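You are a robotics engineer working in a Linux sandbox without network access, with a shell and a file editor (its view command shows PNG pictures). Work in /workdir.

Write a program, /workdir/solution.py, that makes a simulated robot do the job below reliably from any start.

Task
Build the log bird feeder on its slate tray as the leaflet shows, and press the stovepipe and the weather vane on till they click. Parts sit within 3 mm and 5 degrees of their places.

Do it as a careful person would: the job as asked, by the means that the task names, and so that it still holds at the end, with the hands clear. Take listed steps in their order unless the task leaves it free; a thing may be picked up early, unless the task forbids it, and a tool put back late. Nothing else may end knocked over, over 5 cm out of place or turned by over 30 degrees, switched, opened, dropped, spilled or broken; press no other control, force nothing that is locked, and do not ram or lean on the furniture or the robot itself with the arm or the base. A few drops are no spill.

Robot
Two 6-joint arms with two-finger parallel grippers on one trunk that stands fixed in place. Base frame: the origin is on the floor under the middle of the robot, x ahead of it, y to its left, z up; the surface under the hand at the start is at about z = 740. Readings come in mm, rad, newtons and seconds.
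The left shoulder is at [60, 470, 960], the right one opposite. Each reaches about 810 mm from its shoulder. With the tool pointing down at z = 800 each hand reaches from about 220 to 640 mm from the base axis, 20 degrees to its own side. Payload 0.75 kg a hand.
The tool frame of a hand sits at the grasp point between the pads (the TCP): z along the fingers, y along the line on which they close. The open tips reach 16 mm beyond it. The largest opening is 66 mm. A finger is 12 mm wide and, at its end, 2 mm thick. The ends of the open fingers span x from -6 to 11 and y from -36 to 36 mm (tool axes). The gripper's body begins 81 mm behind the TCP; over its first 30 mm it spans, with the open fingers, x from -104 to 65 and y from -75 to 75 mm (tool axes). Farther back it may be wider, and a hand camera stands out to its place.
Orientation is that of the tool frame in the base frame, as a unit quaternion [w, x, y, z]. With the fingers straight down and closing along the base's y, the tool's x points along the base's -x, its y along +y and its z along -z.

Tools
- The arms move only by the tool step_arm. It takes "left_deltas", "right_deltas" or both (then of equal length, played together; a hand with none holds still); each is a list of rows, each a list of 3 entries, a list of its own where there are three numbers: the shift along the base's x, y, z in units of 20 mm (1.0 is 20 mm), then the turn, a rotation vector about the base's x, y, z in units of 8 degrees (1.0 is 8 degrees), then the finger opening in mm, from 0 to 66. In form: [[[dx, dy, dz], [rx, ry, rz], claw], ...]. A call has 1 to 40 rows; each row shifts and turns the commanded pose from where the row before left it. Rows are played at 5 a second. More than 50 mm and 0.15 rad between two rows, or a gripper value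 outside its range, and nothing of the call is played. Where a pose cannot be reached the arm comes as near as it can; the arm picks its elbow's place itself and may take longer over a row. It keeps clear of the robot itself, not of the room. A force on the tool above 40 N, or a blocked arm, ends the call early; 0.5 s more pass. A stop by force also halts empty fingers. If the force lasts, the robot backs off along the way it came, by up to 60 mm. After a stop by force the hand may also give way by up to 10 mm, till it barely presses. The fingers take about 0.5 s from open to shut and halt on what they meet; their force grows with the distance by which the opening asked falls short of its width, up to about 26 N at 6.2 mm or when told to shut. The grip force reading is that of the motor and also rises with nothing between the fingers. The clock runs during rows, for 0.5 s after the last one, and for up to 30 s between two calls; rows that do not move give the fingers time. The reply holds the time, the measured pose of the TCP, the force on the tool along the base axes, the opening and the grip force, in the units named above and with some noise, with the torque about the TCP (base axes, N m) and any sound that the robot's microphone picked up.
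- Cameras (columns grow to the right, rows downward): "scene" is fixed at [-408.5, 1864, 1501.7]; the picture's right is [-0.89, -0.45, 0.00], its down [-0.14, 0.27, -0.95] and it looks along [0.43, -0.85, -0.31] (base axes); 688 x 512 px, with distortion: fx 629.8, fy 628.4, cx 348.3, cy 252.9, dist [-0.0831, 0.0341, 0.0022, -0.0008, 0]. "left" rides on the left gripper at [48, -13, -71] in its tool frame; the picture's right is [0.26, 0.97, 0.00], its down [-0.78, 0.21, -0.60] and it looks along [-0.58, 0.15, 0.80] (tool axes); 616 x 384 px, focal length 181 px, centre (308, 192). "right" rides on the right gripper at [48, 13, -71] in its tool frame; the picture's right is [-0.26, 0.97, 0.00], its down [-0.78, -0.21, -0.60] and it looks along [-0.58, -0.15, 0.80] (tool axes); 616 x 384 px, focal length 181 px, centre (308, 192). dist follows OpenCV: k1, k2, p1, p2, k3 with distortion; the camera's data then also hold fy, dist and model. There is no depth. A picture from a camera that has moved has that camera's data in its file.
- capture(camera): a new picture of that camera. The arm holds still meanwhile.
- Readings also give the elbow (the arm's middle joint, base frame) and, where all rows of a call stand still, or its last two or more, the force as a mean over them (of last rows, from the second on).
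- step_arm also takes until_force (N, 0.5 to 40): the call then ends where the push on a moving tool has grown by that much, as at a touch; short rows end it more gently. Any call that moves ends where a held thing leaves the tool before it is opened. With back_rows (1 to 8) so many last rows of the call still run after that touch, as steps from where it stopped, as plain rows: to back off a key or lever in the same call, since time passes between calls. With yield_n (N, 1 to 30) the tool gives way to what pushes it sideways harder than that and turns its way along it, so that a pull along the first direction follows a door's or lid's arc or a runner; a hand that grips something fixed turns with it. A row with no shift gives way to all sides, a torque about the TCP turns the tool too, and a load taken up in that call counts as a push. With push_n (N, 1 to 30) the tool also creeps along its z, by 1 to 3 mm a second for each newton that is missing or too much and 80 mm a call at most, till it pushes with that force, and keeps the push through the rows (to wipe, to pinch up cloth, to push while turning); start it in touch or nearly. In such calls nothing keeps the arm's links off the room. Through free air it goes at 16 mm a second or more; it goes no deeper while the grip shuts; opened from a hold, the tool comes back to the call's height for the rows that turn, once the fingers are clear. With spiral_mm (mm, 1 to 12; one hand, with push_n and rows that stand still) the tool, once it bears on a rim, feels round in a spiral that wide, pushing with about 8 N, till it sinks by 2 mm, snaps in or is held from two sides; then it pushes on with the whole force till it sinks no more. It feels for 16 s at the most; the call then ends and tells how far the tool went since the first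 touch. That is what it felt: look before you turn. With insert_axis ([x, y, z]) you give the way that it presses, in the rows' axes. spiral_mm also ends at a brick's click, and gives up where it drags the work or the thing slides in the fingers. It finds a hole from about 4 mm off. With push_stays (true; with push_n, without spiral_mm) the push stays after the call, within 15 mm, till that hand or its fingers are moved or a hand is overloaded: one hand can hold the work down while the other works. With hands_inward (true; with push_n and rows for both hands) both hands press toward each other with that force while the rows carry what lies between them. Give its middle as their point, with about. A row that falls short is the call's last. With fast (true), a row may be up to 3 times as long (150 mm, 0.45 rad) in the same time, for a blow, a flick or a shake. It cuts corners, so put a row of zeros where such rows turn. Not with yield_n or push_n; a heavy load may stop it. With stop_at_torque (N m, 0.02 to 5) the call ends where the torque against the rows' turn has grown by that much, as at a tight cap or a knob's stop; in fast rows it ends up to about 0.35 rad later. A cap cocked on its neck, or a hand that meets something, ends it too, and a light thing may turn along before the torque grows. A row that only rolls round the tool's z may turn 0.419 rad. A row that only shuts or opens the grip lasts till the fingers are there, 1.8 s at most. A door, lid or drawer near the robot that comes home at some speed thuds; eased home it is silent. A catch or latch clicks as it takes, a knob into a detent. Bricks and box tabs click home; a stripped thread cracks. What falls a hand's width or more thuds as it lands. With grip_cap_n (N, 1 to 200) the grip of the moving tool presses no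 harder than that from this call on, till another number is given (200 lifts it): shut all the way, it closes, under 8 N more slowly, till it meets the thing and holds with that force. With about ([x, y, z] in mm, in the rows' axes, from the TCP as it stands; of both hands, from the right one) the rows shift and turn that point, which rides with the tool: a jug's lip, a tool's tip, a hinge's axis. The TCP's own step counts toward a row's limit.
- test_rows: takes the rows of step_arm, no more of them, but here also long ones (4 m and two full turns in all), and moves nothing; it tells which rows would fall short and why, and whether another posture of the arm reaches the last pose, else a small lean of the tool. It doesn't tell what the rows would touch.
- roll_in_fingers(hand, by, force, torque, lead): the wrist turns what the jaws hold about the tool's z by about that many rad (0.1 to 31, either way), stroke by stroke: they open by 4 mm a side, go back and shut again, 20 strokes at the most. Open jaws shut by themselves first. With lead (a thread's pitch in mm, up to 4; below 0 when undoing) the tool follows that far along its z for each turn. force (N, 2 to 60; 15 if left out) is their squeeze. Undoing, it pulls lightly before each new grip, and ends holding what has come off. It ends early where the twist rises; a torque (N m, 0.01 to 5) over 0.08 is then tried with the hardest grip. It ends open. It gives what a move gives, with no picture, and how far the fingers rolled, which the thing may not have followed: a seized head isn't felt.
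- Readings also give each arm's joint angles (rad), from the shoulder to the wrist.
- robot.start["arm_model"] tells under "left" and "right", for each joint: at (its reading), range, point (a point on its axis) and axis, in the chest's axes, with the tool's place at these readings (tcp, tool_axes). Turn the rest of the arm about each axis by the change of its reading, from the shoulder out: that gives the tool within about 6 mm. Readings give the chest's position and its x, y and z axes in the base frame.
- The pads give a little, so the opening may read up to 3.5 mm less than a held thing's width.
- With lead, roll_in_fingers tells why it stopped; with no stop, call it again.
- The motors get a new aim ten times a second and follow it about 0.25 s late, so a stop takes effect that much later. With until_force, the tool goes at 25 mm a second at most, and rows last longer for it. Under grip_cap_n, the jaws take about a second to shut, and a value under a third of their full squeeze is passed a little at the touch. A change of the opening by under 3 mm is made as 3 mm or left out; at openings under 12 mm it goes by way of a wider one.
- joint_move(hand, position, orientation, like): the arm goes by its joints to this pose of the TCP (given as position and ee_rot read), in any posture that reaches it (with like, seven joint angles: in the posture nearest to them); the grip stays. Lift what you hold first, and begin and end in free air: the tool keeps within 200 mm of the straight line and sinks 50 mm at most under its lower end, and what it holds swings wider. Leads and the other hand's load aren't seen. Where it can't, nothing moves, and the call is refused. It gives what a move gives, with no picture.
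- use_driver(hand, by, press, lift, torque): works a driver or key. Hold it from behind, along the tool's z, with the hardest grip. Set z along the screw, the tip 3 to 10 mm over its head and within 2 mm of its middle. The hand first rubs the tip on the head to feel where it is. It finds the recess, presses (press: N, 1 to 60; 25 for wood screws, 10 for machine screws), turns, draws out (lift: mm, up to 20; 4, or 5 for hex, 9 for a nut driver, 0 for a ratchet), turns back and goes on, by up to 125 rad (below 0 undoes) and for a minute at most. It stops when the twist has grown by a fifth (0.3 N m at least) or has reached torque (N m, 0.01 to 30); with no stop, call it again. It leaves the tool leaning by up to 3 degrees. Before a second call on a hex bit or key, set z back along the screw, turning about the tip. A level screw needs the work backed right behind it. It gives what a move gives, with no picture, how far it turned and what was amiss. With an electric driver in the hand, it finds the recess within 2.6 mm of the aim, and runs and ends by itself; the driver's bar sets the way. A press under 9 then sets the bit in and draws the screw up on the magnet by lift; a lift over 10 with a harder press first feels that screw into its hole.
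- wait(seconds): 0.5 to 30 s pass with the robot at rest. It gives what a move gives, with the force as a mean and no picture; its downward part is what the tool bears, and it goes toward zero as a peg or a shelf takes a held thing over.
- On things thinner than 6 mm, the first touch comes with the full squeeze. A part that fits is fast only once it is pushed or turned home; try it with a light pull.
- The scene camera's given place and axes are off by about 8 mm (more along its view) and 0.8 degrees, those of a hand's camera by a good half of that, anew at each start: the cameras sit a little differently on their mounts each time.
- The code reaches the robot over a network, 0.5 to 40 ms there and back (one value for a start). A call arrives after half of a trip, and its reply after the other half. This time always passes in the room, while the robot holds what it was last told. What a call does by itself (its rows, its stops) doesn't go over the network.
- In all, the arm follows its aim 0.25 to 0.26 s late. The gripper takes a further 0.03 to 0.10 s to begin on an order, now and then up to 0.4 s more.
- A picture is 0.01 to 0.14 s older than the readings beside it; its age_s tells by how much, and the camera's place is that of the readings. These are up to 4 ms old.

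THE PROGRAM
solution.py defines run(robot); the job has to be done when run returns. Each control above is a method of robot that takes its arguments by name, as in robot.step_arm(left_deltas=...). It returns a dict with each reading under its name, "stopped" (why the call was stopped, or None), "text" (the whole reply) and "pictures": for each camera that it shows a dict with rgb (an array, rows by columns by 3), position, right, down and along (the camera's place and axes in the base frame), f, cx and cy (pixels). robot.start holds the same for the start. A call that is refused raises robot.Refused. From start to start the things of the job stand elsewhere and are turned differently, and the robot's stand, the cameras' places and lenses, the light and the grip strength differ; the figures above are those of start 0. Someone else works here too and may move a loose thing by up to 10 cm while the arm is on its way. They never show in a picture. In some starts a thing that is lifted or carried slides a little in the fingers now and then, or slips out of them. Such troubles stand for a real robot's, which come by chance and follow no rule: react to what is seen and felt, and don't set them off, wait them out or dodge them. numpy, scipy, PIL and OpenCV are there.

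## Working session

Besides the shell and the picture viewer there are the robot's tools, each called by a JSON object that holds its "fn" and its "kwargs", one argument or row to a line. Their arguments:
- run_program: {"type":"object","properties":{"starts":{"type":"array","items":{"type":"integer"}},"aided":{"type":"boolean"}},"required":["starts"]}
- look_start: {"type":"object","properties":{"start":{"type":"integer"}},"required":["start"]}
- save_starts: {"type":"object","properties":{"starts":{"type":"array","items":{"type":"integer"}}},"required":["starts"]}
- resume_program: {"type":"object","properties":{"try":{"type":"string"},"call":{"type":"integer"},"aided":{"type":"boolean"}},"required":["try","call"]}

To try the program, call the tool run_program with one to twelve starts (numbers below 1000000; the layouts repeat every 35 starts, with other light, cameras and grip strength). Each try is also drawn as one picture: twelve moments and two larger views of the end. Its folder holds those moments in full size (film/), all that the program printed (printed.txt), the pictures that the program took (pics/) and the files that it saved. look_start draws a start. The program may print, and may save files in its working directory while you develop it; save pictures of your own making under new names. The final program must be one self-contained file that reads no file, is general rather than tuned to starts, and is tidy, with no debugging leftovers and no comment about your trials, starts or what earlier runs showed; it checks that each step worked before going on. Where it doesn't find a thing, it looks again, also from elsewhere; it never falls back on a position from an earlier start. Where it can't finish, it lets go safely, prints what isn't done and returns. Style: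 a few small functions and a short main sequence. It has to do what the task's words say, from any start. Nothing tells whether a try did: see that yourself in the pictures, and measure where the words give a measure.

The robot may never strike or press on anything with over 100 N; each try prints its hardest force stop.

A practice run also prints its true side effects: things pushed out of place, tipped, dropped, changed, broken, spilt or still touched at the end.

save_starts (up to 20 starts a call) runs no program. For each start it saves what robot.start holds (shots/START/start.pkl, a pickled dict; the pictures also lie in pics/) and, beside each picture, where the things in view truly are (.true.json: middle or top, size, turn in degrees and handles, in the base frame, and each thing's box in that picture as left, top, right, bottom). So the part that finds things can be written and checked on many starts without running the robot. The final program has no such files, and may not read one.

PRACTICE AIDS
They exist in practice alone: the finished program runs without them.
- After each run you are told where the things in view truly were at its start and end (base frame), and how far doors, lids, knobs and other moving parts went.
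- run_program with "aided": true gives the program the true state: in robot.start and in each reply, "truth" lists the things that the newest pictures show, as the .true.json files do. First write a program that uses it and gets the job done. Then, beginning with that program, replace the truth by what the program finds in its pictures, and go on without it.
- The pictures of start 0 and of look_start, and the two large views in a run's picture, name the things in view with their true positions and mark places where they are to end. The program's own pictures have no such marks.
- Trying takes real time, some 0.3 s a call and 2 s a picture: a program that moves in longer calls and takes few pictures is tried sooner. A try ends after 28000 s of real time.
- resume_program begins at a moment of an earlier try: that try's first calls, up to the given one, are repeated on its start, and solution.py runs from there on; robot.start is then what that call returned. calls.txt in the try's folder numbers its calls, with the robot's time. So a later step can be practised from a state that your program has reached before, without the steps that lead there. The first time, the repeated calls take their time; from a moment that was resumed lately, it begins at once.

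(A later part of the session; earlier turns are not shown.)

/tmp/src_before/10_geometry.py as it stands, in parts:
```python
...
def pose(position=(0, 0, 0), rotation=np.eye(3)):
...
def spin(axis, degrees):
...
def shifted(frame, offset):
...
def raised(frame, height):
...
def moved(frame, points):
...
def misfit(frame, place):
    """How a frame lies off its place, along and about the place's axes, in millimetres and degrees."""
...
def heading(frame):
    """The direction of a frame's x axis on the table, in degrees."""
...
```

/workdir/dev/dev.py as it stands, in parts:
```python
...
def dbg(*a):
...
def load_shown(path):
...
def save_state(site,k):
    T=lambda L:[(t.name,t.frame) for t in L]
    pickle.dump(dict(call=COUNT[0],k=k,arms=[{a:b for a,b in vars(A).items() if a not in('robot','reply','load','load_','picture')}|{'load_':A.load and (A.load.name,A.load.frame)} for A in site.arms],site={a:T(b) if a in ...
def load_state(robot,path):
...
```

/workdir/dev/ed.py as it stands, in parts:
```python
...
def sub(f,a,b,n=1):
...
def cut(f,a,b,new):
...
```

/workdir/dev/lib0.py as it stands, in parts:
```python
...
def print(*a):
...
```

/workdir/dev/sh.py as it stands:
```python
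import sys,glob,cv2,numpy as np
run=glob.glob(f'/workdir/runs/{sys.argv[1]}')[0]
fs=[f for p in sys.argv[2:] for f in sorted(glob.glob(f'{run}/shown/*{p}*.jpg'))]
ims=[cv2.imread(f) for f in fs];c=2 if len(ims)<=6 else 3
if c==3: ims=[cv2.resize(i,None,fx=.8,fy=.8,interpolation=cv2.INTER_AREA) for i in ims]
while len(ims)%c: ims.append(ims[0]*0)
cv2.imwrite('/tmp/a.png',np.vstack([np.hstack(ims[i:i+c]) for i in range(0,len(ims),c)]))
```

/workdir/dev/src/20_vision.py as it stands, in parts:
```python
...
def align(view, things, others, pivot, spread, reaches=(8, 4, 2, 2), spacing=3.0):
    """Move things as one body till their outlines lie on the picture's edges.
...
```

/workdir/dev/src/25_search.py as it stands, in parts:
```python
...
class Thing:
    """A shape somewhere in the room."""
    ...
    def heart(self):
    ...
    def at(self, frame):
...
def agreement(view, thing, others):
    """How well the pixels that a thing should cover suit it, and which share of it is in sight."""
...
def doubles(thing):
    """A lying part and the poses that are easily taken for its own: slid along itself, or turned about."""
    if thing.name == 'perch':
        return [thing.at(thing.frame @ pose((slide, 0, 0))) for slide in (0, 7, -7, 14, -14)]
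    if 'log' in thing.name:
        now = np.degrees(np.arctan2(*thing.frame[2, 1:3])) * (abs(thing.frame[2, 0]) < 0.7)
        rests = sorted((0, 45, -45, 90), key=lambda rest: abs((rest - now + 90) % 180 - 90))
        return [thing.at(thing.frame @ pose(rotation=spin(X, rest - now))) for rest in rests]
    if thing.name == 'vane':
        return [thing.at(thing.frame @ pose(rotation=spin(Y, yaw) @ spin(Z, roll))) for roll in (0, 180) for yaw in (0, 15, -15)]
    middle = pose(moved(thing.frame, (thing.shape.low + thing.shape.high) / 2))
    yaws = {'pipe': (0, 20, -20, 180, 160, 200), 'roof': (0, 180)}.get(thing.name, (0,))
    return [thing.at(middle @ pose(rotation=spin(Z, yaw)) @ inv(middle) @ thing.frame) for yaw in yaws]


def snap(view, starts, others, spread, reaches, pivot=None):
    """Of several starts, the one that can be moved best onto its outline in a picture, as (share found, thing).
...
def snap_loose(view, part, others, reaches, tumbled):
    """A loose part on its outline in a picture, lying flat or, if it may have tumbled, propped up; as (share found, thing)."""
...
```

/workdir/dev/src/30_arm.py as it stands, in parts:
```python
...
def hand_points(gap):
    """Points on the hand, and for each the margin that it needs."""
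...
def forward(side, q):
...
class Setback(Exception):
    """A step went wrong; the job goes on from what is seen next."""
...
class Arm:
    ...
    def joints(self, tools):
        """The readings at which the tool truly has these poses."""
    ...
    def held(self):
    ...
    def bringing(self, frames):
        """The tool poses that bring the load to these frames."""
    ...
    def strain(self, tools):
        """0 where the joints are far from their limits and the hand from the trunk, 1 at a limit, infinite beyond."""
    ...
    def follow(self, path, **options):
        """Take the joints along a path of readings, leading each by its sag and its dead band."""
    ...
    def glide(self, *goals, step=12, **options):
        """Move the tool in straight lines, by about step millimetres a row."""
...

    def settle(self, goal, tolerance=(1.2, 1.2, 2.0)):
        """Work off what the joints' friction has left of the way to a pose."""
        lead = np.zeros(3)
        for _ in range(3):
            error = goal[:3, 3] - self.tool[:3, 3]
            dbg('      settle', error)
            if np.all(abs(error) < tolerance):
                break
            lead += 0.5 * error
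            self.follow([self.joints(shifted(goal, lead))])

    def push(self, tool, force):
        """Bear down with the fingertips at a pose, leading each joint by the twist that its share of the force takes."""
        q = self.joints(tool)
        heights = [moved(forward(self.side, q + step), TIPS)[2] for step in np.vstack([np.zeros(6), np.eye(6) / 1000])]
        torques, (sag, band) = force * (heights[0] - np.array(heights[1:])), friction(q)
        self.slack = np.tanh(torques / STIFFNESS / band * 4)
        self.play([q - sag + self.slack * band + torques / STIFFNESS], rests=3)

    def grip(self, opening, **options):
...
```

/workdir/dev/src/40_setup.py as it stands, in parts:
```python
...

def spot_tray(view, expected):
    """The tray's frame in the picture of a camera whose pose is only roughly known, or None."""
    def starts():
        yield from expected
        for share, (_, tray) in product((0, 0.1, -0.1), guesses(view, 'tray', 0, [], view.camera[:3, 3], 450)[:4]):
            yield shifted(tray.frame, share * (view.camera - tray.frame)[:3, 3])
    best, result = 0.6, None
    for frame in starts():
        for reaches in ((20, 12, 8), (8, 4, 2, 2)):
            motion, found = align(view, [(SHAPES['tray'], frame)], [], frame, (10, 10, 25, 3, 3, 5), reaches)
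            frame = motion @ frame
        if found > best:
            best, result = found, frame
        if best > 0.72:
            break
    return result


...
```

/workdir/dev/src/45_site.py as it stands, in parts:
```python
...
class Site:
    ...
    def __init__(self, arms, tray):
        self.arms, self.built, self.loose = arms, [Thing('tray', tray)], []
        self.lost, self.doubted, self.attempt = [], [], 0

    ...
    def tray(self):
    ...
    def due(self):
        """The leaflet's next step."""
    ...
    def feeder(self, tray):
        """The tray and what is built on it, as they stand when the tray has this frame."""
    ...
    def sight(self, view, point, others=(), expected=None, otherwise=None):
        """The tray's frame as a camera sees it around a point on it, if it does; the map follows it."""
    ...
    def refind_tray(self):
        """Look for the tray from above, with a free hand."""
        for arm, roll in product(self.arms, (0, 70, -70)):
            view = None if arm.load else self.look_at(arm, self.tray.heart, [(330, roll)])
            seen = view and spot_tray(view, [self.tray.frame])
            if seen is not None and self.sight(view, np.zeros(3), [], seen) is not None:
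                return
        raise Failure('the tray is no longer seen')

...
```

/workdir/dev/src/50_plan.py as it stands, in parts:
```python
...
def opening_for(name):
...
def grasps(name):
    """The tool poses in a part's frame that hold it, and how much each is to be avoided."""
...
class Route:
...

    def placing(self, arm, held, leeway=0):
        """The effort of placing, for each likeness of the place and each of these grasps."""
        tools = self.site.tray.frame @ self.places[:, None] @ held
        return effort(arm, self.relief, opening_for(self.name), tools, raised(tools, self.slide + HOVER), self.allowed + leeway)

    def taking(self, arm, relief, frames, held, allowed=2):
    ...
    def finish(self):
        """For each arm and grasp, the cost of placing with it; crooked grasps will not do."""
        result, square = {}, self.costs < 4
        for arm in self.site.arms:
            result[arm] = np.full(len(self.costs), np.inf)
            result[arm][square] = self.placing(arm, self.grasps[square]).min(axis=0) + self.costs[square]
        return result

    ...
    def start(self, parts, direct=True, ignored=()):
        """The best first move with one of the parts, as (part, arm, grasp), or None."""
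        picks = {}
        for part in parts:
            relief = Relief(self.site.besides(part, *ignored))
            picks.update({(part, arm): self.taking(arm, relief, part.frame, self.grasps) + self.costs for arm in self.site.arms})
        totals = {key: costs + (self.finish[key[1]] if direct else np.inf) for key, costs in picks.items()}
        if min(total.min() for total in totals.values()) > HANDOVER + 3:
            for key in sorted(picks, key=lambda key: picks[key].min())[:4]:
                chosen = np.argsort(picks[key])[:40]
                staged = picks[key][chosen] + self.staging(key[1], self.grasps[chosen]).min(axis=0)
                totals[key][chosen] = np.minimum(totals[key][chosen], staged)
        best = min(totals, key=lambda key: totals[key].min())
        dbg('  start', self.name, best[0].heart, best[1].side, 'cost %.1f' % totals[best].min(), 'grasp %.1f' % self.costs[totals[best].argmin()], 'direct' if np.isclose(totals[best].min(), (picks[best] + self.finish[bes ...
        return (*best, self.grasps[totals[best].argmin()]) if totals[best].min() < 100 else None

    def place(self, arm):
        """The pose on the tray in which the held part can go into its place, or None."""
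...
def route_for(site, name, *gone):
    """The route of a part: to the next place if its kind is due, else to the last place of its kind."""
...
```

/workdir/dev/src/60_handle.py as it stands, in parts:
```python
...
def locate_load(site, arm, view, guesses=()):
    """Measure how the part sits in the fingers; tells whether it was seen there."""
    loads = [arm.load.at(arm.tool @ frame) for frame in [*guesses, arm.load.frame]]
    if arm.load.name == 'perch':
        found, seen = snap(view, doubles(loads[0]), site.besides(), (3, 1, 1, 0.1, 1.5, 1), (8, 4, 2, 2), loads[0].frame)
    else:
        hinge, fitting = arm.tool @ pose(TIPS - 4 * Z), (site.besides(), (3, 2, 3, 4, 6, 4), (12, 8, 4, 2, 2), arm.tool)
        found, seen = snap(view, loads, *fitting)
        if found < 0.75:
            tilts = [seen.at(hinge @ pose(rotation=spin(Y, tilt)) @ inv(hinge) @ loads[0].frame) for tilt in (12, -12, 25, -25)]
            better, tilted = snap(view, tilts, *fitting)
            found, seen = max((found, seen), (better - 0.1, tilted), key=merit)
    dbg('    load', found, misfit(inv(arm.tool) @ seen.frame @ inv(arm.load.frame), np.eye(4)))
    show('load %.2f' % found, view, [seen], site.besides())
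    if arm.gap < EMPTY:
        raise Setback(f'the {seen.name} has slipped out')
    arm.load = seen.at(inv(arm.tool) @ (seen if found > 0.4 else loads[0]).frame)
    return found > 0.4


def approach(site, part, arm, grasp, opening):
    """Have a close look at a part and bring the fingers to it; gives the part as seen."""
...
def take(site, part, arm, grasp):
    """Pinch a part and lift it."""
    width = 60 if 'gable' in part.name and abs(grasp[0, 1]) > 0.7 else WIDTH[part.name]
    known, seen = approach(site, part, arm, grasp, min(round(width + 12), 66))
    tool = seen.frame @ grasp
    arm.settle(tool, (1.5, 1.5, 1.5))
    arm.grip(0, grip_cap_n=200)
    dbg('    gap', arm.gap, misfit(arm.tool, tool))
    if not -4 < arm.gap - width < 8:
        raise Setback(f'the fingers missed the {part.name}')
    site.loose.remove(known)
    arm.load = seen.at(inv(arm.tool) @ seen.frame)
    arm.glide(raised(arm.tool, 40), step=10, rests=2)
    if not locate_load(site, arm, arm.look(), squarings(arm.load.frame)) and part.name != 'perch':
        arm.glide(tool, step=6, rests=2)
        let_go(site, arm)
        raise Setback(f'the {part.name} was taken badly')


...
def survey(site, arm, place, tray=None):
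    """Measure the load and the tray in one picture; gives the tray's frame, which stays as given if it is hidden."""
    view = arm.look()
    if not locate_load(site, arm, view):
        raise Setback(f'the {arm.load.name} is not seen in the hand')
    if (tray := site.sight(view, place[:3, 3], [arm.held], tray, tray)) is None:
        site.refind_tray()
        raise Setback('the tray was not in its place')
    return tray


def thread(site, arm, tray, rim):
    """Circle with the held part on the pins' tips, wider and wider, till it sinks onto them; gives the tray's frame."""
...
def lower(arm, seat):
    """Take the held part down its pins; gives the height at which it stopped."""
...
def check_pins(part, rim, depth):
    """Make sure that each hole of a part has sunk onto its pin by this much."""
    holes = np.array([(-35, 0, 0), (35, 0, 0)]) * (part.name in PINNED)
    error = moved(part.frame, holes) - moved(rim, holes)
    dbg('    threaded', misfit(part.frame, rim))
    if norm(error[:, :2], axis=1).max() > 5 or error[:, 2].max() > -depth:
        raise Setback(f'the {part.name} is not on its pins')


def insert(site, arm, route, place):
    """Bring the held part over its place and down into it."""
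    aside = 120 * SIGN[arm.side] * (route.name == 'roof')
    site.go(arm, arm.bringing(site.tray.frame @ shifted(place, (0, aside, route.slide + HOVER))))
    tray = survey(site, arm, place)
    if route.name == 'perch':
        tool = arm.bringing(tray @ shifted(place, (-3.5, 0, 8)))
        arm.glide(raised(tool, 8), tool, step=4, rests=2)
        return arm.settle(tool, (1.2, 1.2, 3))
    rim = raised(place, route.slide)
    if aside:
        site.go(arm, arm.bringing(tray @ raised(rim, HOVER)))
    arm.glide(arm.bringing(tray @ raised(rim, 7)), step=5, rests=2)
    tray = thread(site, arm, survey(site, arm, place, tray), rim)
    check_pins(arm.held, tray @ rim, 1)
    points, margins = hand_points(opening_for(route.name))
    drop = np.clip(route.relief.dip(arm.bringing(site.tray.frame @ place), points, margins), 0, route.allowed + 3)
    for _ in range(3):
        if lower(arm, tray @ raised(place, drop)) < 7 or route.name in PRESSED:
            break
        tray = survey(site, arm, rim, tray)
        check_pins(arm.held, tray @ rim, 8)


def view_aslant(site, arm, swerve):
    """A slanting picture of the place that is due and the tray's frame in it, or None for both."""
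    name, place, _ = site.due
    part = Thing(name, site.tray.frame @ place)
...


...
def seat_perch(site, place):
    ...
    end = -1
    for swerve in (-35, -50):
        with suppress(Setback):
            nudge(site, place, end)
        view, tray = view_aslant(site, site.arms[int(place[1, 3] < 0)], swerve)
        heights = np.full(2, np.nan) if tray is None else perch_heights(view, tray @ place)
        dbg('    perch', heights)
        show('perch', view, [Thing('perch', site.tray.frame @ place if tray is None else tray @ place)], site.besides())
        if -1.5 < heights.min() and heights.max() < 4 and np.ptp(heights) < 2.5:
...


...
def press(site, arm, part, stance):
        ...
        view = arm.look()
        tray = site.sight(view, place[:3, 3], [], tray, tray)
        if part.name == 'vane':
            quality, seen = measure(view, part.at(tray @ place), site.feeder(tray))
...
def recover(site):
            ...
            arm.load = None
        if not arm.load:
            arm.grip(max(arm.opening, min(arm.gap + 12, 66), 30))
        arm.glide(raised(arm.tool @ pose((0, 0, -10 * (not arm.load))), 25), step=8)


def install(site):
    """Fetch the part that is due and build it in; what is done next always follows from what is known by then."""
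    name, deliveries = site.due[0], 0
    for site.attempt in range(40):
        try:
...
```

View /tmp/a.png

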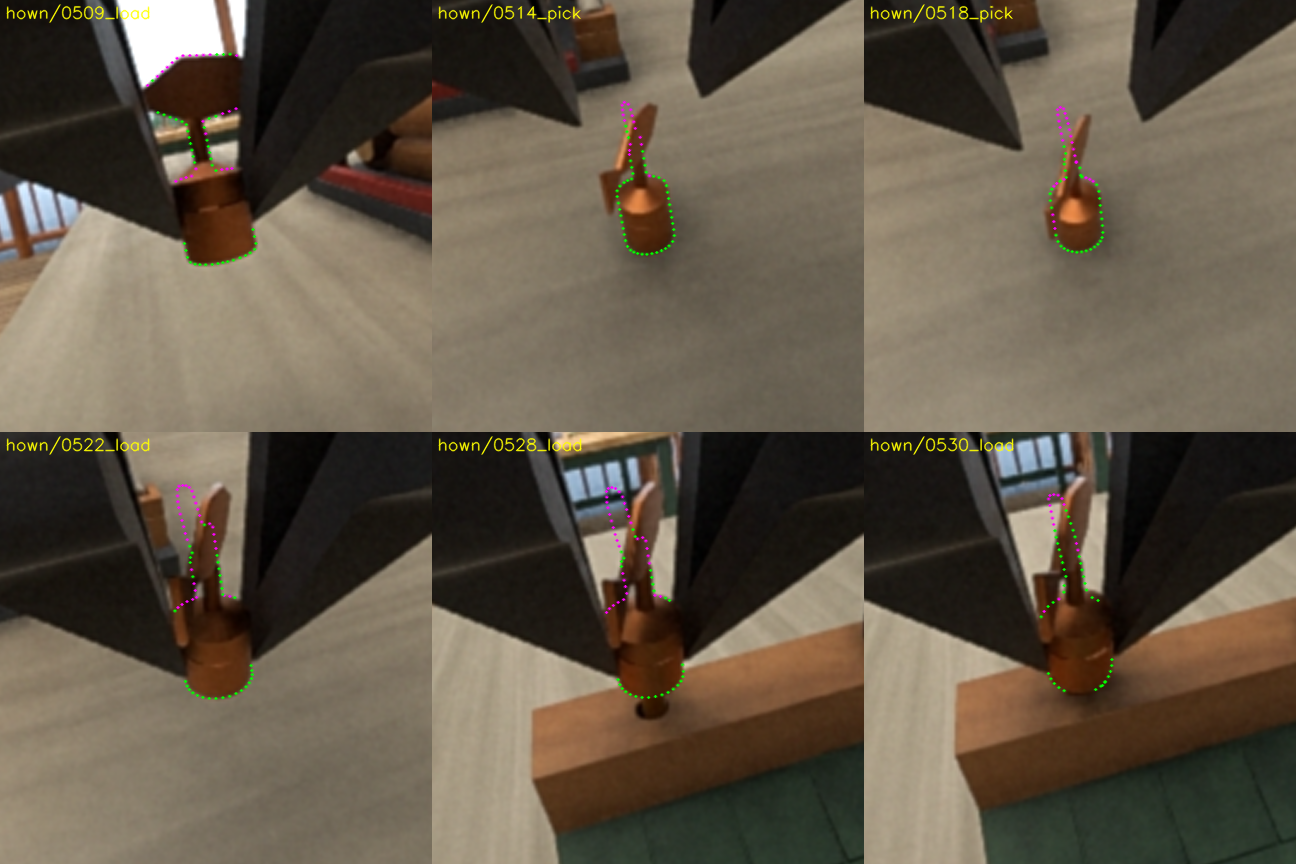

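```bash
cd /workdir; cat > /tmp/t1.py <<'E'
import sys; sys.path.insert(0,'/workdir/dev')
from dev import *
class R: pass
site,k=load_state(None,'/workdir/runs/039_start4/state17.pkl')
part=[t for t in site.loose if t.name=='pipe'][0]
p,arm,g=route_for(site,'pipe').start([part])
tool=part.frame@g
print(tool.round(2));print('q',np.degrees(arm.joints(tool)),'strain',arm.strain(tool))
P,M=hand_points(30);W=moved(tool,P)
i=np.argsort(W[:,2])[:200:12];print(np.c_[P[i],W[i],M[i]].round(0))
print('offsets',np.degrees(arm.offsets))
print([(t.name,t.heart.round()) for t in site.loose])
tr=pickle.load(open('/workdir/runs/039_start4/trace.pkl','rb'))
for t in tr:
    if 451<t['call']<466: print(t['call'],forward(t['side'],t['read']+arm.offsets)[:3,3].round(1),t['wrench'].round(1),t['gap'])
print('------- 34')
site,k=load_state(None,'/workdir/runs/039_start34/state02.pkl')
r=route_for(site,'long log');print(site.tray.frame[:3,3],heading(site.tray.frame))
for arm in site.arms:
    f=r.finish[arm];o=np.argsort(f)[:8]
    for i in o:
        tools=site.tray.frame@r.places@r.grasps[i];j=r.placing(arm,r.grasps[i][None])[:,0].argmin();t=tools[j]
        print(arm.side,f[i].round(2),r.costs[i].round(2),t[:3,2].round(2),t[:3,0].round(2),arm.strain(t).round(2),arm.strain(raised(t,r.slide+HOVER)).round(2),np.degrees(arm.joints(t)).round(),np.degrees(arm.joints(raised(t,r.slide+HOVER))).round())
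E
python /tmp/t1.py; rm -f dbg.txt; python dev/sh.py 039_start4 0453_pick 0461_pick 0460_pick; ls runs/039_start4/film
```

```text
[[  -0.87    0.17    0.46  330.44]
 [   0.01    0.95   -0.32 -345.77]
 [  -0.49   -0.27   -0.83  761.83]
 [   0.      0.      0.      1.  ]]
q [ 47.1   22.75 140.43 -74.68  35.66 122.98] strain 0.25301713691788713
[[   9.   15.   16.  332. -336.  740.    0.]
 [  13.   25.   -4.  321. -321.  752.    0.]
 [  -5.   16.    3.  339. -331.  758.    0.]
 [  13.  -17.   -4.  314. -360.  763.    0.]
 [ -11.   29.  -12.  339. -315.  769.    1.]
 [  16.  -18.  -20.  304. -357.  775.    1.]
 [  53.   32.  -66.  259. -294.  782.    2.]
 [  21.  -38.  -31.  292. -371.  788.    1.]
 [  28.   61.  -74.  282. -264.  793.    2.]
 [  26.  -44.  -43.  281. -373.  797.    2.]
 [   0.   76.  -74.  309. -250.  802.    2.]
 [   2.  -44.  -43.  301. -374.  808.    2.]
 [  11.  -45.  -55.  288. -371.  814.    2.]
 [ -28.   61.  -74.  331. -265.  820.    2.]
 [  40.   32. -111.  250. -280.  825.    3.]
 [   0.  -30.  -74.  291. -351.  831.    2.]
 [ -35.   28.  -81.  328. -294.  838.    2.]]
offsets [-0.53 -0.03 -0.24  0.85 -0.3  -2.24]
[('leaflet', array([ 721., -188.,  782.])), ('pipe', array([ 328., -349.,  751.])), ('vane', array([ 556., -307.,  748.]))]
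452 [ 310.  -331.6  814.5] [ 0.3  1.3  4.2 -0.   0.  -0. ] 30.0
454 [ 326.8 -346.8  762.6] [-15.6  -0.6  18.6  -0.    0.2   0.1] 28.7
455 [ 326.9 -346.7  762.5] [-20.3  -0.3  24.5   0.    0.3   0. ] 28.4
456 [ 326.8 -346.8  762.6] [-6.3 -0.3  9.8  0.3  0.2  0.2] 28.7
457 [ 326.  -351.4  764.3] [-8.  -4.1 16.4  0.2  0.3  0.1] 38.6
458 [ 321.4 -349.   796.7] [ 5.3  3.8 -7.   0.2  0.1  0.1] 40.6
460 [ 308.2 -332.1  815. ] [ 0.5 -2.3 -7.6  0.2  0.   0.2] 29.7
462 [ 327.3 -345.5  762.7] [-18.4  -4.1  23.3   0.    0.2   0.2] 28.4
463 [ 327.4 -345.4  762.5] [-21.3  -2.2  28.8   0.1   0.4   0.1] 28.1
464 [ 327.1 -345.4  762.7] [-6.1 -0.8 10.6  0.3  0.3  0.2] 28.4
465 [ 326.  -350.1  764. ] [-8.2 -3.4 16.6  0.2  0.3  0.1] 38.3
------- 34
[407.85 -49.52 754.  ] -0.4028010596109249
left 3.29 2.58 [-0.   -0.68 -0.73] [ 0.01  0.73 -0.68] 0.01 0.0 [-44.  54.  70. -54.  39.  84.] [-44.  42.  69. -43.  47.  70.]
left 3.29 2.58 [-0.   -0.68 -0.73] [ 0.01  0.73 -0.68] 0.01 0.0 [-44.  54.  70. -54.  39.  84.] [-44.  42.  69. -43.  47.  70.]
left 3.63 2.34 [-0.  -0.6 -0.8] [ 0.01  0.8  -0.6 ] 0.01 0.0 [-45.  54.  66. -41.  41.  71.] [-45.  44.  63. -33.  51.  60.]
left 3.63 2.34 [-0.  -0.6 -0.8] [ 0.01  0.8  -0.6 ] 0.01 0.0 [-45.  54.  66. -41.  41.  71.] [-45.  44.  63. -33.  51.  60.]
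left 4.16 2.34 [-0.  -0.6 -0.8] [-0.01 -0.8   0.6 ] 0.01 0.0 [ -45.   54.   68.  -42.   40. -107.] [ -45.   43.   66.  -34.   50. -118.]
left 4.16 2.34 [-0.  -0.6 -0.8] [-0.01 -0.8   0.6 ] 0.01 0.0 [ -45.   54.   68.  -42.   40. -107.] [ -45.   43.   66.  -34.   50. -118.]
left 4.27 1.91 [-0.   -0.37 -0.93] [-0.01 -0.93  0.37] 0.13 0.0 [ -48.   58.   53.  -17.   55. -131.] [ -48.   50.   47.  -15.   68. -136.]
left 4.27 1.91 [-0.   -0.37 -0.93] [-0.01 -0.93  0.37] 0.13 0.0 [ -48.   58.   53.  -17.   55. -131.] [ -48.   50.   47.  -15.   68. -136.]
right 2.98 0.0 [ 0.  0. -1.] [0.01 1.   0.  ] 0.06 0.0 [ 48.  56.  54.  -2.  71. 134.] [ 48.  49.  46.  -2.  85. 134.]
right 2.98 0.0 [ 0.  0. -1.] [0.01 1.   0.  ] 0.06 0.0 [ 48.  56.  54.  -2.  71. 134.] [ 48.  49.  46.  -2.  85. 134.]
right 2.99 0.07 [ 0.    0.21 -0.98] [0.01 0.98 0.21] 0.0 0.0 [ 45.  50.  68.   9.  55. 125.] [ 45.  41.  63.   7.  69. 128.]
right 2.99 0.07 [ 0.    0.21 -0.98] [0.01 0.98 0.21] 0.0 0.0 [ 45.  50.  68.   9.  55. 125.] [ 45.  41.  63.   7.  69. 128.]
right 3.27 2.58 [ 0.    0.68 -0.73] [-0.01 -0.73 -0.68] 0.0 0.0 [  35.   44.   92.   65.   38. -113.] [ 35.  31.  91.  51.  45. -94.]
right 3.27 2.58 [ 0.    0.68 -0.73] [-0.01 -0.73 -0.68] 0.0 0.0 [  35.   44.   92.   65.   38. -113.] [ 35.  31.  91.  51.  45. -94.]
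right 3.3 1.67 [ 0.  0. -1.] [-0.01 -1.    0.  ] 0.01 0.0 [ 47.  54.  58.  -2.  68. -47.] [ 47.  46.  51.  -2.  83. -47.]
right 3.3 1.67 [ 0.  0. -1.] [-0.01 -1.    0.  ] 0.01 0.0 [ 47.  54.  58.  -2.  68. -47.] [ 47.  46.  51.  -2.  83. -47.]
00_0s.png
01_50s.png
02_85s.png
03_124s.png
04_206s.png
05_255s.png
06_358s.png
07_445s.png
08_618s.png
09_859s.png
10_955s.png
11_1086s.png
```

View /tmp/a.png

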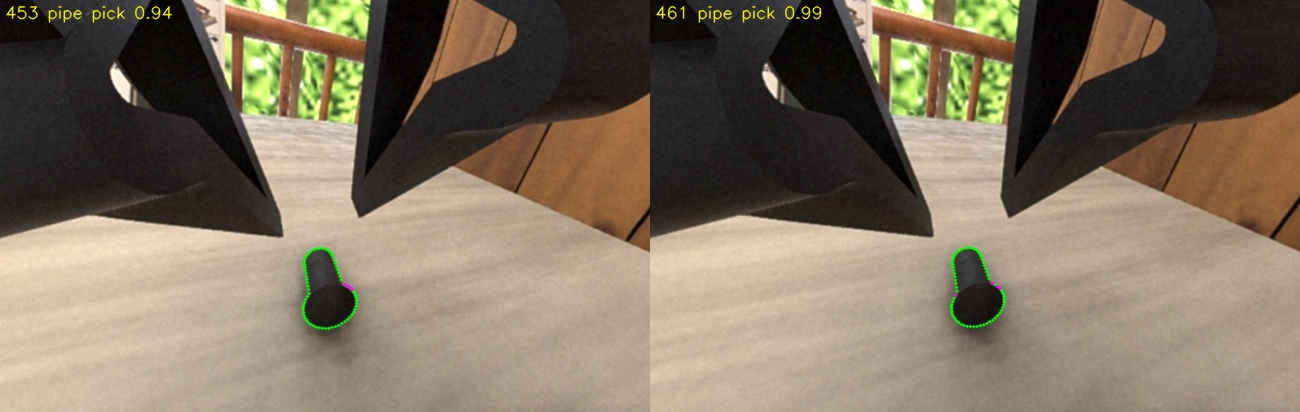

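```bash
cd /workdir; cat > /tmp/t1.py <<'E'
import sys; sys.path.insert(0,'/workdir/dev')
from dev import *
site,k=load_state(None,'/workdir/runs/039_start34/state02.pkl')
r=route_for(site,'long log');arm=site.arms[0]
p,a,g=r.start([t for t in site.loose if t.name=='long log'])
P,M=hand_points(opening_for('long log'))
def rep(g):
    tools=site.tray.frame@r.places@g;up=raised(tools,r.slide+HOVER)
    print(r.placing(arm,g[None],3)[:,0],arm.strain(tools),arm.strain(up),r.relief.dip(tools,P,M),np.degrees(arm.joints(tools)).round().tolist())
rep(g)
for f in sorted(glob.glob('/workdir/runs/039_start34/shown/01[4-7]*load.pkl'))[:6]:
    D=pickle.load(open(f,'rb'));tool=D['camera']@inv(D['hand'][1]);rep(inv(D['things'][0][1])@tool)
E
python /tmp/t1.py; rm -f dbg.txt; grep -h -A2 "^  press" runs/03[6789]_*/dbg.txt | grep -E "sight" | awk '{print $2}' | sort -n | head -12 | tr '\n' ' '; cat dev/sim.py
```

```text
[3.81  inf] [0.07  inf] [ 0. inf] [15.6  23.73] [[-46.0, 57.0, 62.0, -39.0, 42.0, -111.0], [-60.0, 81.0, 11.0, 22.0, 120.0, 33.0]]
[inf inf] [0.07  inf] [ 0. inf] [24.31 23.15] [[-46.0, 57.0, 61.0, -38.0, 41.0, -112.0], [-60.0, 81.0, 11.0, 22.0, 120.0, 33.0]]
[inf inf] [0.08  inf] [ 0. inf] [23.65 22.51] [[-47.0, 57.0, 61.0, -37.0, 42.0, -113.0], [-60.0, 81.0, 11.0, 21.0, 120.0, 33.0]]
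[inf inf] [0.07  inf] [ 0. inf] [22.22 21.93] [[-46.0, 57.0, 61.0, -38.0, 42.0, -112.0], [-60.0, 81.0, 11.0, 22.0, 120.0, 33.0]]
[inf inf] [0.07  inf] [ 0. inf] [22.22 21.92] [[-46.0, 57.0, 62.0, -38.0, 42.0, -112.0], [-60.0, 81.0, 11.0, 22.0, 120.0, 33.0]]
[inf inf] [0.08  inf] [ 0. inf] [24.86 24.57] [[-46.0, 57.0, 61.0, -38.0, 42.0, -112.0], [-60.0, 81.0, 11.0, 21.0, 120.0, 33.0]]
[inf inf] [0.07  inf] [ 0. inf] [25.64 25.34] [[-46.0, 57.0, 62.0, -39.0, 41.0, -111.0], [-60.0, 81.0, 11.0, 21.0, 120.0, 33.0]]
0.07 0.66 0.71 0.71 0.71 0.77 0.78 0.81 0.81 0.81 0.83 0.84 import sys; sys.path.insert(0,'/workdir/dev')
import dev
from dev import *
from multiprocessing import Pool
G=vars(dev)
def fake_arm(side,rng):
    A=Arm.__new__(Arm);A.side=side;A.offsets=np.radians(rng.normal(0,1.0,6));A.mount=nominal_mount(side);A.load=None;A.parked=True;A.gap=66;return A
def one(arg):
    n,seed=arg
    rng=np.random.default_rng([n,seed]);L=[Thing(*t) for t in pickle.load(open(f'/workdir/dev/layout{n}.pkl','rb'))]
    site=Site([fake_arm(s,rng) for s in SIGN],L[0].frame);site.loose=L[1:];out=[];t0=time.time();last=[''];notes=[]
    def dbg(*a):
        if a[0]=='   astray' and len(site.built)==1 and a[4]>a[3]+1 and not out: notes.append(f'{a[1]} {a[3]:.1f}->{a[4]:.1f}')
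        if a[0]=='  start': last[0]=a[4][5:]+'/'+a[5][6:]
    G['dbg']=dbg
    def take(site,part,arm,grasp):
        site.loose.remove(part);arm.load=part.at(inv(grasp));out.append((part.name[0] if part.name!='pipe' else 'I') if part.name!='roof' else 'R')
        if float(last[0].split('/')[0])>8: out.append('['+last[0]+']')
        if seed and float(last[0].split('/')[1])<0: pass
    def set_down(site,arm,spot):
        arm_name=arm.load.name;site.loose.append(arm.load.at(spot));arm.load=None;out.append('^' if abs(spot[2,0])>.9 and 'log' in arm_name else '>')
    def let_go(site,arm): arm.load=None;out.append(' ')
    N=lambda *a:True
    def lose(thing): raise Failure('unreachable %s %s'%(thing.name,thing.heart.round()))
    def drag(site,log,arm,stance,shift):
        s=np.sign(moved(stance,TIPS)[0]);L=log.shape.high[0]-22
        p=moved(log.frame,s*L*X);q=moved(log.frame,-s*0.6*L*X)
        for _ in range(10): p=p+shift/10;q=p+unit(q-p)*1.6*L
        d=unit(p-q)*s;site.loose[site.loose.index(log)]=log.at(pose(p-s*L*d,spin(Z,np.degrees(np.arctan2(d[1],d[0])))));out.append('D%.0f '%norm(shift))
    if len(sys.argv)>1 and seed>=100:
        for name,rot in (('long log',spin(X,90)),('short log',spin(X,90)),('long log',spin(X,45)),('red gable',spin(X,95.3))):
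            i=rng.choice([i for i,t in enumerate(site.loose) if t.name==name]);t=site.loose[i];site.loose[i]=t.at(pose(t.heart*(1,1,0),spin(Z,heading(t.frame)))@resting(name,rot))
    G.update(drag=drag,take=take,set_down=set_down,let_go=let_go,insert=N,inspect=N,seat_perch=N,press_home=N);site.search=lambda names:None;site.lose=lose
    try:
        for name,*_ in leaflet_steps(): install(site)
    except Failure as e: out.append('FAIL '+str(e))
    return f'{n:2d} {time.time()-t0:3.0f}s '+''.join(out)+' | '+', '.join(notes)
if __name__=='__main__':
    ns=[int(a) for a in sys.argv[2:]] or sorted(int(f[19:-4]) for f in glob.glob('/workdir/dev/layout*.pkl'))
    with Pool(2) as p:
        for r in p.imap(one,[(n,int(sys.argv[1])) for n in ns]): print(r,flush=True)
```

```bash
cd /workdir; cat > /tmp/t2.py <<'E'
import glob,re,collections,numpy as np
D=collections.defaultdict(list)
for f in glob.glob('/workdir/runs/03[5789]_*/dbg.txt'):
    s=None
    for l in open(f):
        if l.startswith('STEP'): s=l.split(' call')[0].split(' ',2)[2]
        if 'threaded' in l: D[s].append(list(map(float,l.split('[')[1].split(']')[0].split())))
np.set_printoptions(precision=1,suppress=True)
for k,v in D.items():
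    a=abs(np.array(v));print(k,len(a),'p90',np.percentile(a,90,axis=0),'max',a.max(0),'top tilts',np.sort(np.hypot(a[:,3],a[:,4]))[-6:])
E
python /tmp/t2.py; cat dev/src/10_geometry.py | sed -n 1,75p
```

```text
long log 163 p90 [1.2 1.1 9.8 1.7 1.2 0.4] max [ 2.   3.  16.2 11.2  7.2  3. ] top tilts [ 7.2  7.2  7.6  7.7  9.7 11.2]
short log 154 p90 [ 1.2  1.2 10.2  1.1  1.   0.5] max [ 8.1  5.6 13.7  9.5  7.2  3. ] top tilts [3.8 4.7 5.5 5.6 7.2 9.6]
green gable 23 p90 [ 1.3  1.9 10.6  0.7  1.   0.5] max [ 3.2  2.5 12.   0.8  1.7  0.9] top tilts [0.9 1.  1.  1.1 1.2 1.9]
red gable 23 p90 [ 1.7  1.  10.   0.8  1.9  0.5] max [ 2.2  1.1 10.8  1.5  2.5  0.9] top tilts [1.1 1.6 1.7 2.1 2.2 2.5]
roof 24 p90 [ 2.5  1.7 11.3  0.4  3.6  0.4] max [ 4.   2.4 14.3  0.5  7.   0.5] top tilts [0.7 1.  1.3 4.7 6.1 7. ]
pipe 28 p90 [5.1 1.5 9.9 1.  3.5 1.3] max [ 6.2  2.6 10.2  1.7  5.3  2. ] top tilts [2.9 3.  3.4 3.9 4.6 5.3]
vane 23 p90 [2.  1.7 8.5 0.9 2.7 1.8] max [ 6.2  5.8 11.4  1.7 22.5  3.3] top tilts [ 1.9  2.1  2.7  2.8  3.5 22.5]
# ---------------------------------------------------------------- poses

X, Y, Z = np.eye(3)
DOWNWARD = np.diag([-1.0, 1.0, -1.0])


def pose(position=(0, 0, 0), rotation=np.eye(3)):
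    result = np.eye(4)
    result[:3, :3], result[:3, 3] = rotation, position
    return result


def turn(vector):
    """The rotation matrix of a rotation vector."""
    return cv2.Rodrigues(np.array(vector, float))[0]


def spin(axis, degrees):
    return turn(axis * np.radians(degrees))


def turn_vector(rotation):
    return Rotation.from_matrix(rotation).as_rotvec()


def shifted(frame, offset):
    return pose(offset) @ frame


def raised(frame, height):
    return shifted(frame, (0, 0, height))


def moved(frame, points):
    return points @ frame[:3, :3].T + frame[:3, 3]


def unit(vectors):
    return vectors / (norm(vectors, axis=-1, keepdims=True) + 1e-12)


def between(start, end, step):
    """Poses on the straight way from start to end, about step millimetres apart; a radian counts as 150."""
    shift, twist = end[:3, 3] - start[:3, 3], turn_vector(end[:3, :3] @ start[:3, :3].T)
    shares = np.linspace(0, 1, int(max(norm(shift), 150 * norm(twist)) / step) + 2)[1:]
    return np.array([pose(start[:3, 3] + share * shift, turn(share * twist) @ start[:3, :3]) for share in shares])


def misfit(frame, place):
    """How a frame lies off its place, along and about the place's axes, in millimetres and degrees."""
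    relative = inv(place) @ frame
    return np.concatenate([relative[:3, 3], np.degrees(turn_vector(relative[:3, :3]))])


def heading(frame):
    """The direction of a frame's x axis on the table, in degrees."""
    return np.degrees(np.arctan2(frame[1, 0], frame[0, 0]))


# ---------------------------------------------------------------- shapes

class Shape:
    """A rigid thing made of convex solids, each given as (material, corner points)."""

    def __init__(self, solids):
        self.materials = np.array([MATERIAL[name] for name, _ in solids])
        self.corners = np.vstack([points for _, points in solids])
        self.middles = np.array([np.mean(points, axis=0) for _, points in solids])
        planes, ends, sides, owners, first = [], [], [], [], 0
        for index, (_, points) in enumerate(solids):
            hull = ConvexHull(points)
            planes.append(np.unique(hull.equations.round(5) + 0.0, axis=0))
            normals = hull.equations[:, :3]
            for face, corner in np.argwhere(hull.neighbors > np.arange(len(normals))[:, None]):
                pair = normals[[face, hull.neighbors[face, corner]]]
```

```bash
cd /workdir; cat > /tmp/t1.py <<'E'
import sys; sys.path.insert(0,'/workdir/dev')
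from dev import *
site,k=load_state(None,'/workdir/runs/039_start64/state18.pkl');arm=site.arms[1]
tr=pickle.load(open('/workdir/runs/039_start64/trace.pkl','rb'))
for t in tr:
    if 526<t['call']<536:
        a=forward(t['side'],t['aim']+arm.offsets);r=forward(t['side'],t['read']+arm.offsets)
        print(t['call'],a[:3,3].round(1),r[:3,3].round(1),r[:3,2].round(2),np.degrees(t['aim']).round(),np.degrees(t['read']).round(),t['wrench'].round(1)[:3],arm.strain(a).round(2))
E
python /tmp/t1.py; grep -E "^ *53[0-3]" runs/039_start64/calls.txt | cut -c1-250; grep -h "out of reach" runs/03[5789]_*/dbg.txt | cut -c1-260 | head; grep -B6 "pose was out of reach" runs/039_start4/dbg.txt | cut -c1-200
```

```text
527 [472.9  -8.6 976.9] [473.3  -8.7 948.5] [-0.05  0.43 -0.9 ] [ 40.  46.  39.  26.  78. -48.] [ 41.  49.  38.  25.  79. -47.] [16.7 13.6  2.4] 0.15
529 [470.4  -4.3 976.2] [472.7  -6.6 941.2] [-0.05  0.4  -0.92] [ 41.  48.  34.  24.  82. -46.] [ 41.  52.  33.  23.  82. -46.] [ 9.8  8.3 -1.8] 0.5
531 [440.9 -32.1 930.5] [436.1 -22.1 942.2] [-0.02  0.06 -1.  ] [ 47.  63.  10.   6. 108. -40.] [ 48.  60.  13.   7. 105. -40.] [-3.8  2.7 10.4] inf
532 [440.9 -32.1 930.5] [436.9 -28.8 929.8] [-0.04  0.03 -1.  ] [ 47.  63.  10.   6. 108. -40.] [ 48.  61.  14.   7. 106. -40.] [-3.2 -0.6  7. ] inf
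533 [ 426.7  -43.6 1014.7] [427.4 -41.3 983.4] [-0.03  0.04 -1.  ] [ 47.  54.  10.   7. 113. -40.] [ 47.  55.  15.   6. 110. -40.] [ 0.9  2.6 -3.9] inf
535 [ 469.8  -16.7 1015.6] [469.8 -14.6 984. ] [ 0.01  0.5  -0.86] [ 40.  38.  47.  27.  73. 130.] [ 40.  41.  48.  27.  73. 130.] [15.4 13.2  2. ] 0.0
530 1124.7 s capture
531 1128.8 s step_arm
532 1130.3 s step_arm
533 1132.8 s step_arm
      [332] left hand out of reach, approached as far as the arm can=row 1 (row 1: the arm can't take that pose from this posture; short by 0.0 mm and 0.052 rad)
  SETBACK a pose was out of reach
      [249] right hand out of reach, approached as far as the arm can=row 9 (row 9: the arm would meet the robot's body; short by 4.0 mm and 0.0 rad)
  SETBACK a pose was out of reach
    sight 0.88 [-0.4 -0.4 -0.3 0.1 -0.2 0.2]
    inspect 0.88 [0.7 0.2 -0.2 -0.0 -0.2 -0.8]
STEP 8 short log call 245 t 751 cpu 57
  start short log [248.8 125.8 753.2] right cost 5.4 grasp 1.1 direct
    look 1.11 [-3.3 -0.1 -5.1 0.0 0.4 -0.0]
      [249] right hand out of reach, approached as far as the arm can=row 9 (row 9: the arm would meet the robot's body; short by 4.0 mm and 0.0 rad)
  SETBACK a pose was out of reach
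```

```bash
cd /workdir; cat > /tmp/t1.py <<'E'
import sys; sys.path.insert(0,'/workdir/dev')
from dev import *
R=[]
for run in glob.glob('/workdir/runs/03[789]_*'):
    site,k=load_state(None,run+'/state00.pkl');A={a.side:a for a in site.arms}
    tr=pickle.load(open(run+'/trace.pkl','rb'))
    for t,n in zip(tr,tr[1:]):
        if n['gap']<t['gap']-6 and n['side']==t['side'] and np.allclose(n['aim'],t['aim']):
            T=forward(t['side'],t['read']+A[t['side']].offsets);z=moved(T,hand_points(round(t['gap']))[0])[:,2].min()
            if z<790: R.append((z-740,t['wrench'][2],norm(t['wrench'][:3]),norm(n['wrench'][:3])))
R=np.array(R)
for a,b in ((-9,-1),(-1,1),(1,2.5),(2.5,4),(4,7),(7,50)):
    m=(R[:,0]>a)&(R[:,0]<=b);print(a,b,m.sum(),'fz',np.percentile(R[m,1],(10,50,90,98,100)),'|f|',np.percentile(R[m,2],(50,90,100)),'after',np.percentile(R[m,3],(50,90,100)))
E
python /tmp/t1.py
```

```text
-9 -1 17 fz [-0.82  5.   10.48 12.04 12.3 ] |f| [16.95 20.12 21.97] after [13.25 19.61 20.3 ]
-1 1 127 fz [ 2.6   4.3   9.04 17.45 24.5 ] |f| [10.95 20.84 33.6 ] after [ 9.24 16.85 22.98]
1 2.5 132 fz [-5.59  3.6   5.58 11.59 15.7 ] |f| [ 9.55 18.96 23.65] after [ 8.64 14.49 24.13]
2.5 4 131 fz [-7.    3.1   4.5   5.76 19.4 ] |f| [ 8.84 16.12 22.93] after [ 7.54 13.75 21.02]
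4 7 58 fz [-6.53  1.75  4.53  5.23  5.6 ] |f| [10.4  15.22 18.61] after [ 7.94 12.19 16.51]
7 50 60 fz [-4.93  2.6   4.    4.58  4.8 ] |f| [ 9.69 18.14 23.09] after [ 9.49 15.34 20.68]
```

```bash
cd /workdir/dev; cat > e_.py <<'E'
from ed import *
cut('30_arm.py','    def settle(','    def push(','''    def settle(self, goal, tolerance=(1.2, 1.2, 2.0)):
        """Work off what the joints' friction has left of the way to a pose, without bearing on what is below."""
        lead = np.zeros(3)
        for _ in range(3):
            error = goal[:3, 3] - self.tool[:3, 3]
            dbg('      settle', error, self.reply[self.side + '_force'][2])
            if self.reply[self.side + '_force'][2] > 12:
                goal, lead[2], error[2] = raised(goal, 0.5 - error[2]), 0, 0
            elif np.all(abs(error) < tolerance):
                break
            lead += 0.5 * error
            self.follow([self.joints(shifted(goal, lead))])

''')
# grasps that were tried give way to others
sub('45_site.py',"self.lost, self.doubted, self.attempt = [], [], 0","self.lost, self.doubted, self.tried, self.attempt = [], [], [], 0")
sub('50_plan.py','''    def placing(self, arm, held''','''    def staleness(self, arm):
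        """For each grasp, an extra cost that grows each time its like is tried in the same step."""
        axes = [abs(grasp[:3, 2]) for name, hand, grasp in self.site.tried if (name, hand) == (self.name, arm)]
        return 0.6 * np.sum(abs(self.grasps[:, :3, 2]) @ np.reshape(axes, (-1, 3)).T > 0.99, axis=1)

    def placing(self, arm, held''')
sub('50_plan.py','''            result[arm][square] = self.placing(arm, self.grasps[square]).min(axis=0) + self.costs[square]
''','''            result[arm][square] = self.placing(arm, self.grasps[square]).min(axis=0) + (self.costs + self.staleness(arm))[square]
''')
sub('50_plan.py','''            picks.update({(part, arm): self.taking(arm, relief, part.frame, self.grasps) + self.costs for arm in self.site.arms})
''','''            for arm in self.site.arms:
                picks[part, arm] = self.taking(arm, relief, part.frame, self.grasps) + self.costs + self.staleness(arm)
''')
sub('60_handle.py','''    known, seen = approach(site, part, arm, grasp, min(''','''    site.tried.append((part.name, arm, grasp))
    known, seen = approach(site, part, arm, grasp, min(''')
sub('60_handle.py',"    name, deliveries = site.due[0], 0\n","    name, deliveries, site.tried = site.due[0], 0, []\n")
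# the vane may be turned about its own axis
sub('25_search.py','''        return [thing.at(thing.frame @ pose(rotation=spin(Y, yaw) @ spin(Z, roll))) for roll in (0, 180) for yaw in (0, 15, -15)]
''','''        axis, yaws = (Z, (0, 20, -20, 40, -40)) if thing.frame[2, 2] > 0.7 else (Y, (0, 15, -15))
        return [thing.at(thing.frame @ pose(rotation=spin(axis, yaw) @ spin(Z, roll))) for roll in (0, 180) for yaw in yaws]
''')
sub('60_handle.py','''            better, tilted = snap(view, tilts, *fitting)
            found, seen = max((found, seen), (better - 0.1, tilted), key=merit)
''','''            twists = [seen.at(seen.frame @ pose(rotation=spin(Z, twist))) for twist in (15, -15, 30, -30) * (seen.name == 'vane')]
            better, turned = snap(view, twists + tilts, *fitting)
            found, seen = max((found, seen), (better - 0.1, turned), key=merit)
''')
# nothing is turned far, or sent out of reach, while it is on the pins
sub('60_handle.py','''        raise Setback('the tray was not in its place')
    return tray
''','''        raise Setback('the tray was not in its place')
    if np.isinf(arm.strain(arm.bringing(tray @ place))):
        raise Setback(f'the {arm.load.name} cannot reach its place as it is held')
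    return tray
''')
sub('60_handle.py','''    if norm(error[:, :2], axis=1).max() > 5 or error[:, 2].max() > -depth:
''','''    if norm(error[:, :2], axis=1).max() > 5 or error[:, 2].max() > -depth or norm(misfit(part.frame, rim)[3:5]) > 14:
''')
cut('60_handle.py','''    for _ in range(3):
        if lower(''','''def view_aslant''','''    if route.name in PRESSED:
        return lower(arm, pose(moved(tray, place[:3, 3] + drop * Z), arm.held.frame[:3, :3]))
    for _ in range(3):
        if lower(arm, tray @ raised(place, drop)) < 7:
            break
        tray = survey(site, arm, rim, tray)
        check_pins(arm.held, tray @ rim, 8)


''')
sub('60_handle.py','''        tray = site.sight(view, place[:3, 3], [], tray, tray)
        if part.name == 'vane':''','''        if (tray := site.sight(view, place[:3, 3], [], tray, tray if height < 10 else None)) is None:
            raise Setback('the feeder is not in its place')
        if part.name == 'vane':''')
sub('60_handle.py','''        if not arm.load:
            arm.grip(max(arm.opening, min(arm.gap + 12, 66), 30))
        arm.glide(raised(arm.tool @ pose((0, 0, -10 * (not arm.load))), 25), step=8)
''','''        with suppress(Setback):
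            if not arm.load:
                arm.grip(max(arm.opening, min(arm.gap + 12, 66), 30))
        with suppress(Setback):
            arm.glide(raised(arm.tool @ pose((0, 0, -10 * (not arm.load))), 25), step=8)
''')
# the tray is found again with what is built on it
sub('40_setup.py','''def spot_tray(view, expected):
    """The tray's frame in the picture of a camera whose pose is only roughly known, or None."""''','''def spot_tray(view, expected, feeder=lambda frame: [Thing('tray', frame)]):
    """The tray's frame in a picture, or None; feeder gives the things that stand at a frame of the tray."""''')
sub('40_setup.py',"align(view, [(SHAPES['tray'], frame)], [], frame,","align(view, feeder(frame), [], frame,")
sub('45_site.py',"spot_tray(view, [self.tray.frame])","spot_tray(view, [self.tray.frame], self.feeder)")
sub('../dev.py',"site={a:T(b) if a in('built','loose','lost') else b for a,b in vars(site).items() if a!='arms'}","site={a:T(b) if a in('built','loose','lost') else b for a,b in vars(site).items() if a not in('arms','tried')}")
E
python e_.py; cd ..; cat > /tmp/t1.py <<'E'
import sys; sys.path.insert(0,'/workdir/dev')
from dev import *
import dev
ims=[]
for run,pats in (('039_start64',['0514_pick','0518_pick']),('038_start29',[])):
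    fs=[f'/workdir/runs/{run}/shown/{p}.pkl' for p in pats] or [f for f in sorted(glob.glob(f'/workdir/runs/{run}/shown/*pick.pkl'))[-6:]]
    for f in fs:
        v,T,O=load_shown(f);t=T[-1]
        if t.name!='vane' or t.frame[2,2]<.7: continue
        st=t.at(pose((*t.frame[:2,3],740),spin(Z,heading(t.frame))))
        q,s=snap_loose(v,st,O,(20,12,8,4,2,2),True);print(f[-26:],round(q,2),round(agreement(v,s,O)[0],2),misfit(s.frame,st.frame))
class A: pass
for f in ['039_start64/shown/0522','039_start64/shown/0528']+[x[14:-9] for x in sorted(glob.glob('/workdir/runs/038_start29/shown/*load.pkl'))[-9:]]:
    f='/workdir/runs/'+f+'_load.pkl';v,T,O=load_shown(f);D=pickle.load(open(f,'rb'))
    a=A();a.tool=D['camera']@inv(D['hand'][1]);a.gap=15;a.load=T[0].at(inv(a.tool)@T[0].frame);s=A();s.besides=lambda:O
    dev.dbg=lambda *x:print(f[-26:],*x);dev.show=lambda *x:0
    dev.locate_load(s,a,v)
site,k=load_state(None,'/workdir/runs/039_start64/state18.pkl')
for f in sorted(glob.glob('/workdir/runs/039_start64/raw/*v.pkl'))[-6:]:
    v=load_shown(f)[0];t0=time.time();r=spot_tray(v,[site.tray.frame],site.feeder);print(f[-9:],None if r is None else misfit(r,site.tray.frame),time.time()-t0)
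E
python /tmp/t1.py
```

```text
tart64/shown/0514_pick.pkl 0.93 0.91 [  1.47   0.06  -0.78   0.06  -0.22 -30.34]
tart64/shown/0518_pick.pkl 0.89 0.86 [  2.18  -0.04  -0.2    0.16  -0.03 -26.99]
tart29/shown/0721_pick.pkl 0.76 0.79 [ -0.19  -0.02  -1.19  -0.01   0.06 178.63]
tart29/shown/0732_pick.pkl 0.44 0.61 [ 4.19 -0.31  0.75 -0.02 -0.01 -0.56]
tart29/shown/0747_pick.pkl 0.86 0.85 [ -0.27  -0.02  -1.84   0.17   0.04 -28.69]
tart29/shown/0751_pick.pkl 0.8 0.81 [-0.34 -0.04 -1.54 -0.09  0.    0.6 ]
tart29/shown/0755_pick.pkl 0.78 0.75 [ -2.97   1.07  -1.96  -0.04  -0.04 -25.6 ]
tart64/shown/0522_load.pkl     load 0.5980540934321473 [  2.27  -0.39   0.62   6.94 -10.78  23.71]
tart64/shown/0528_load.pkl     load 0.5565379180528375 [  7.53  -0.14  -0.64   0.14 -22.94   2.13]
tart29/shown/0725_load.pkl     load 0.675784856137433 [-0.15 -0.12  0.67  2.39 -1.25  1.57]
tart29/shown/0727_load.pkl     load 0.8032968650482869 [-0.34 -0.1   0.86 -0.05 -1.24 -0.55]
tart29/shown/0740_load.pkl     load 0.9423616894477536 [ 0.18 -0.05  0.19 -0.14 -1.59 -0.44]
tart29/shown/0742_load.pkl     load 0.8815462591898733 [-0.02  0.12 -0.03  0.62  0.24  0.55]
tart29/shown/0759_load.pkl     load 0.6463534918094567 [-0.11 -0.01  0.29  0.14 -0.45  0.08]
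tart29/shown/0761_load.pkl     load 0.4918981173042984 [-0.18  0.07  0.29  0.68  0.26  0.33]
tart29/shown/0763_load.pkl     load 0.4809418239960207 [ 0.01  0.07  0.08  0.66 -0.23  0.49]
tart29/shown/0765_load.pkl     load 0.47318165818435104 [-0.07  0.04  0.21  0.51 -0.1   0.25]
tart29/shown/0768_load.pkl     load 0.5666677003134766 [-0.06  0.47  0.32  3.28 -0.38  2.22]
0572v.pkl None 1.146691083908081
0574v.pkl None 9.374136686325073
0576v.pkl None 1.0106425285339355
0579v.pkl None 5.045495271682739
0581v.pkl None 1.0542736053466797
0583v.pkl [-18.28  11.14   5.07   2.55  -3.42  13.64] 9.97505259513855
```

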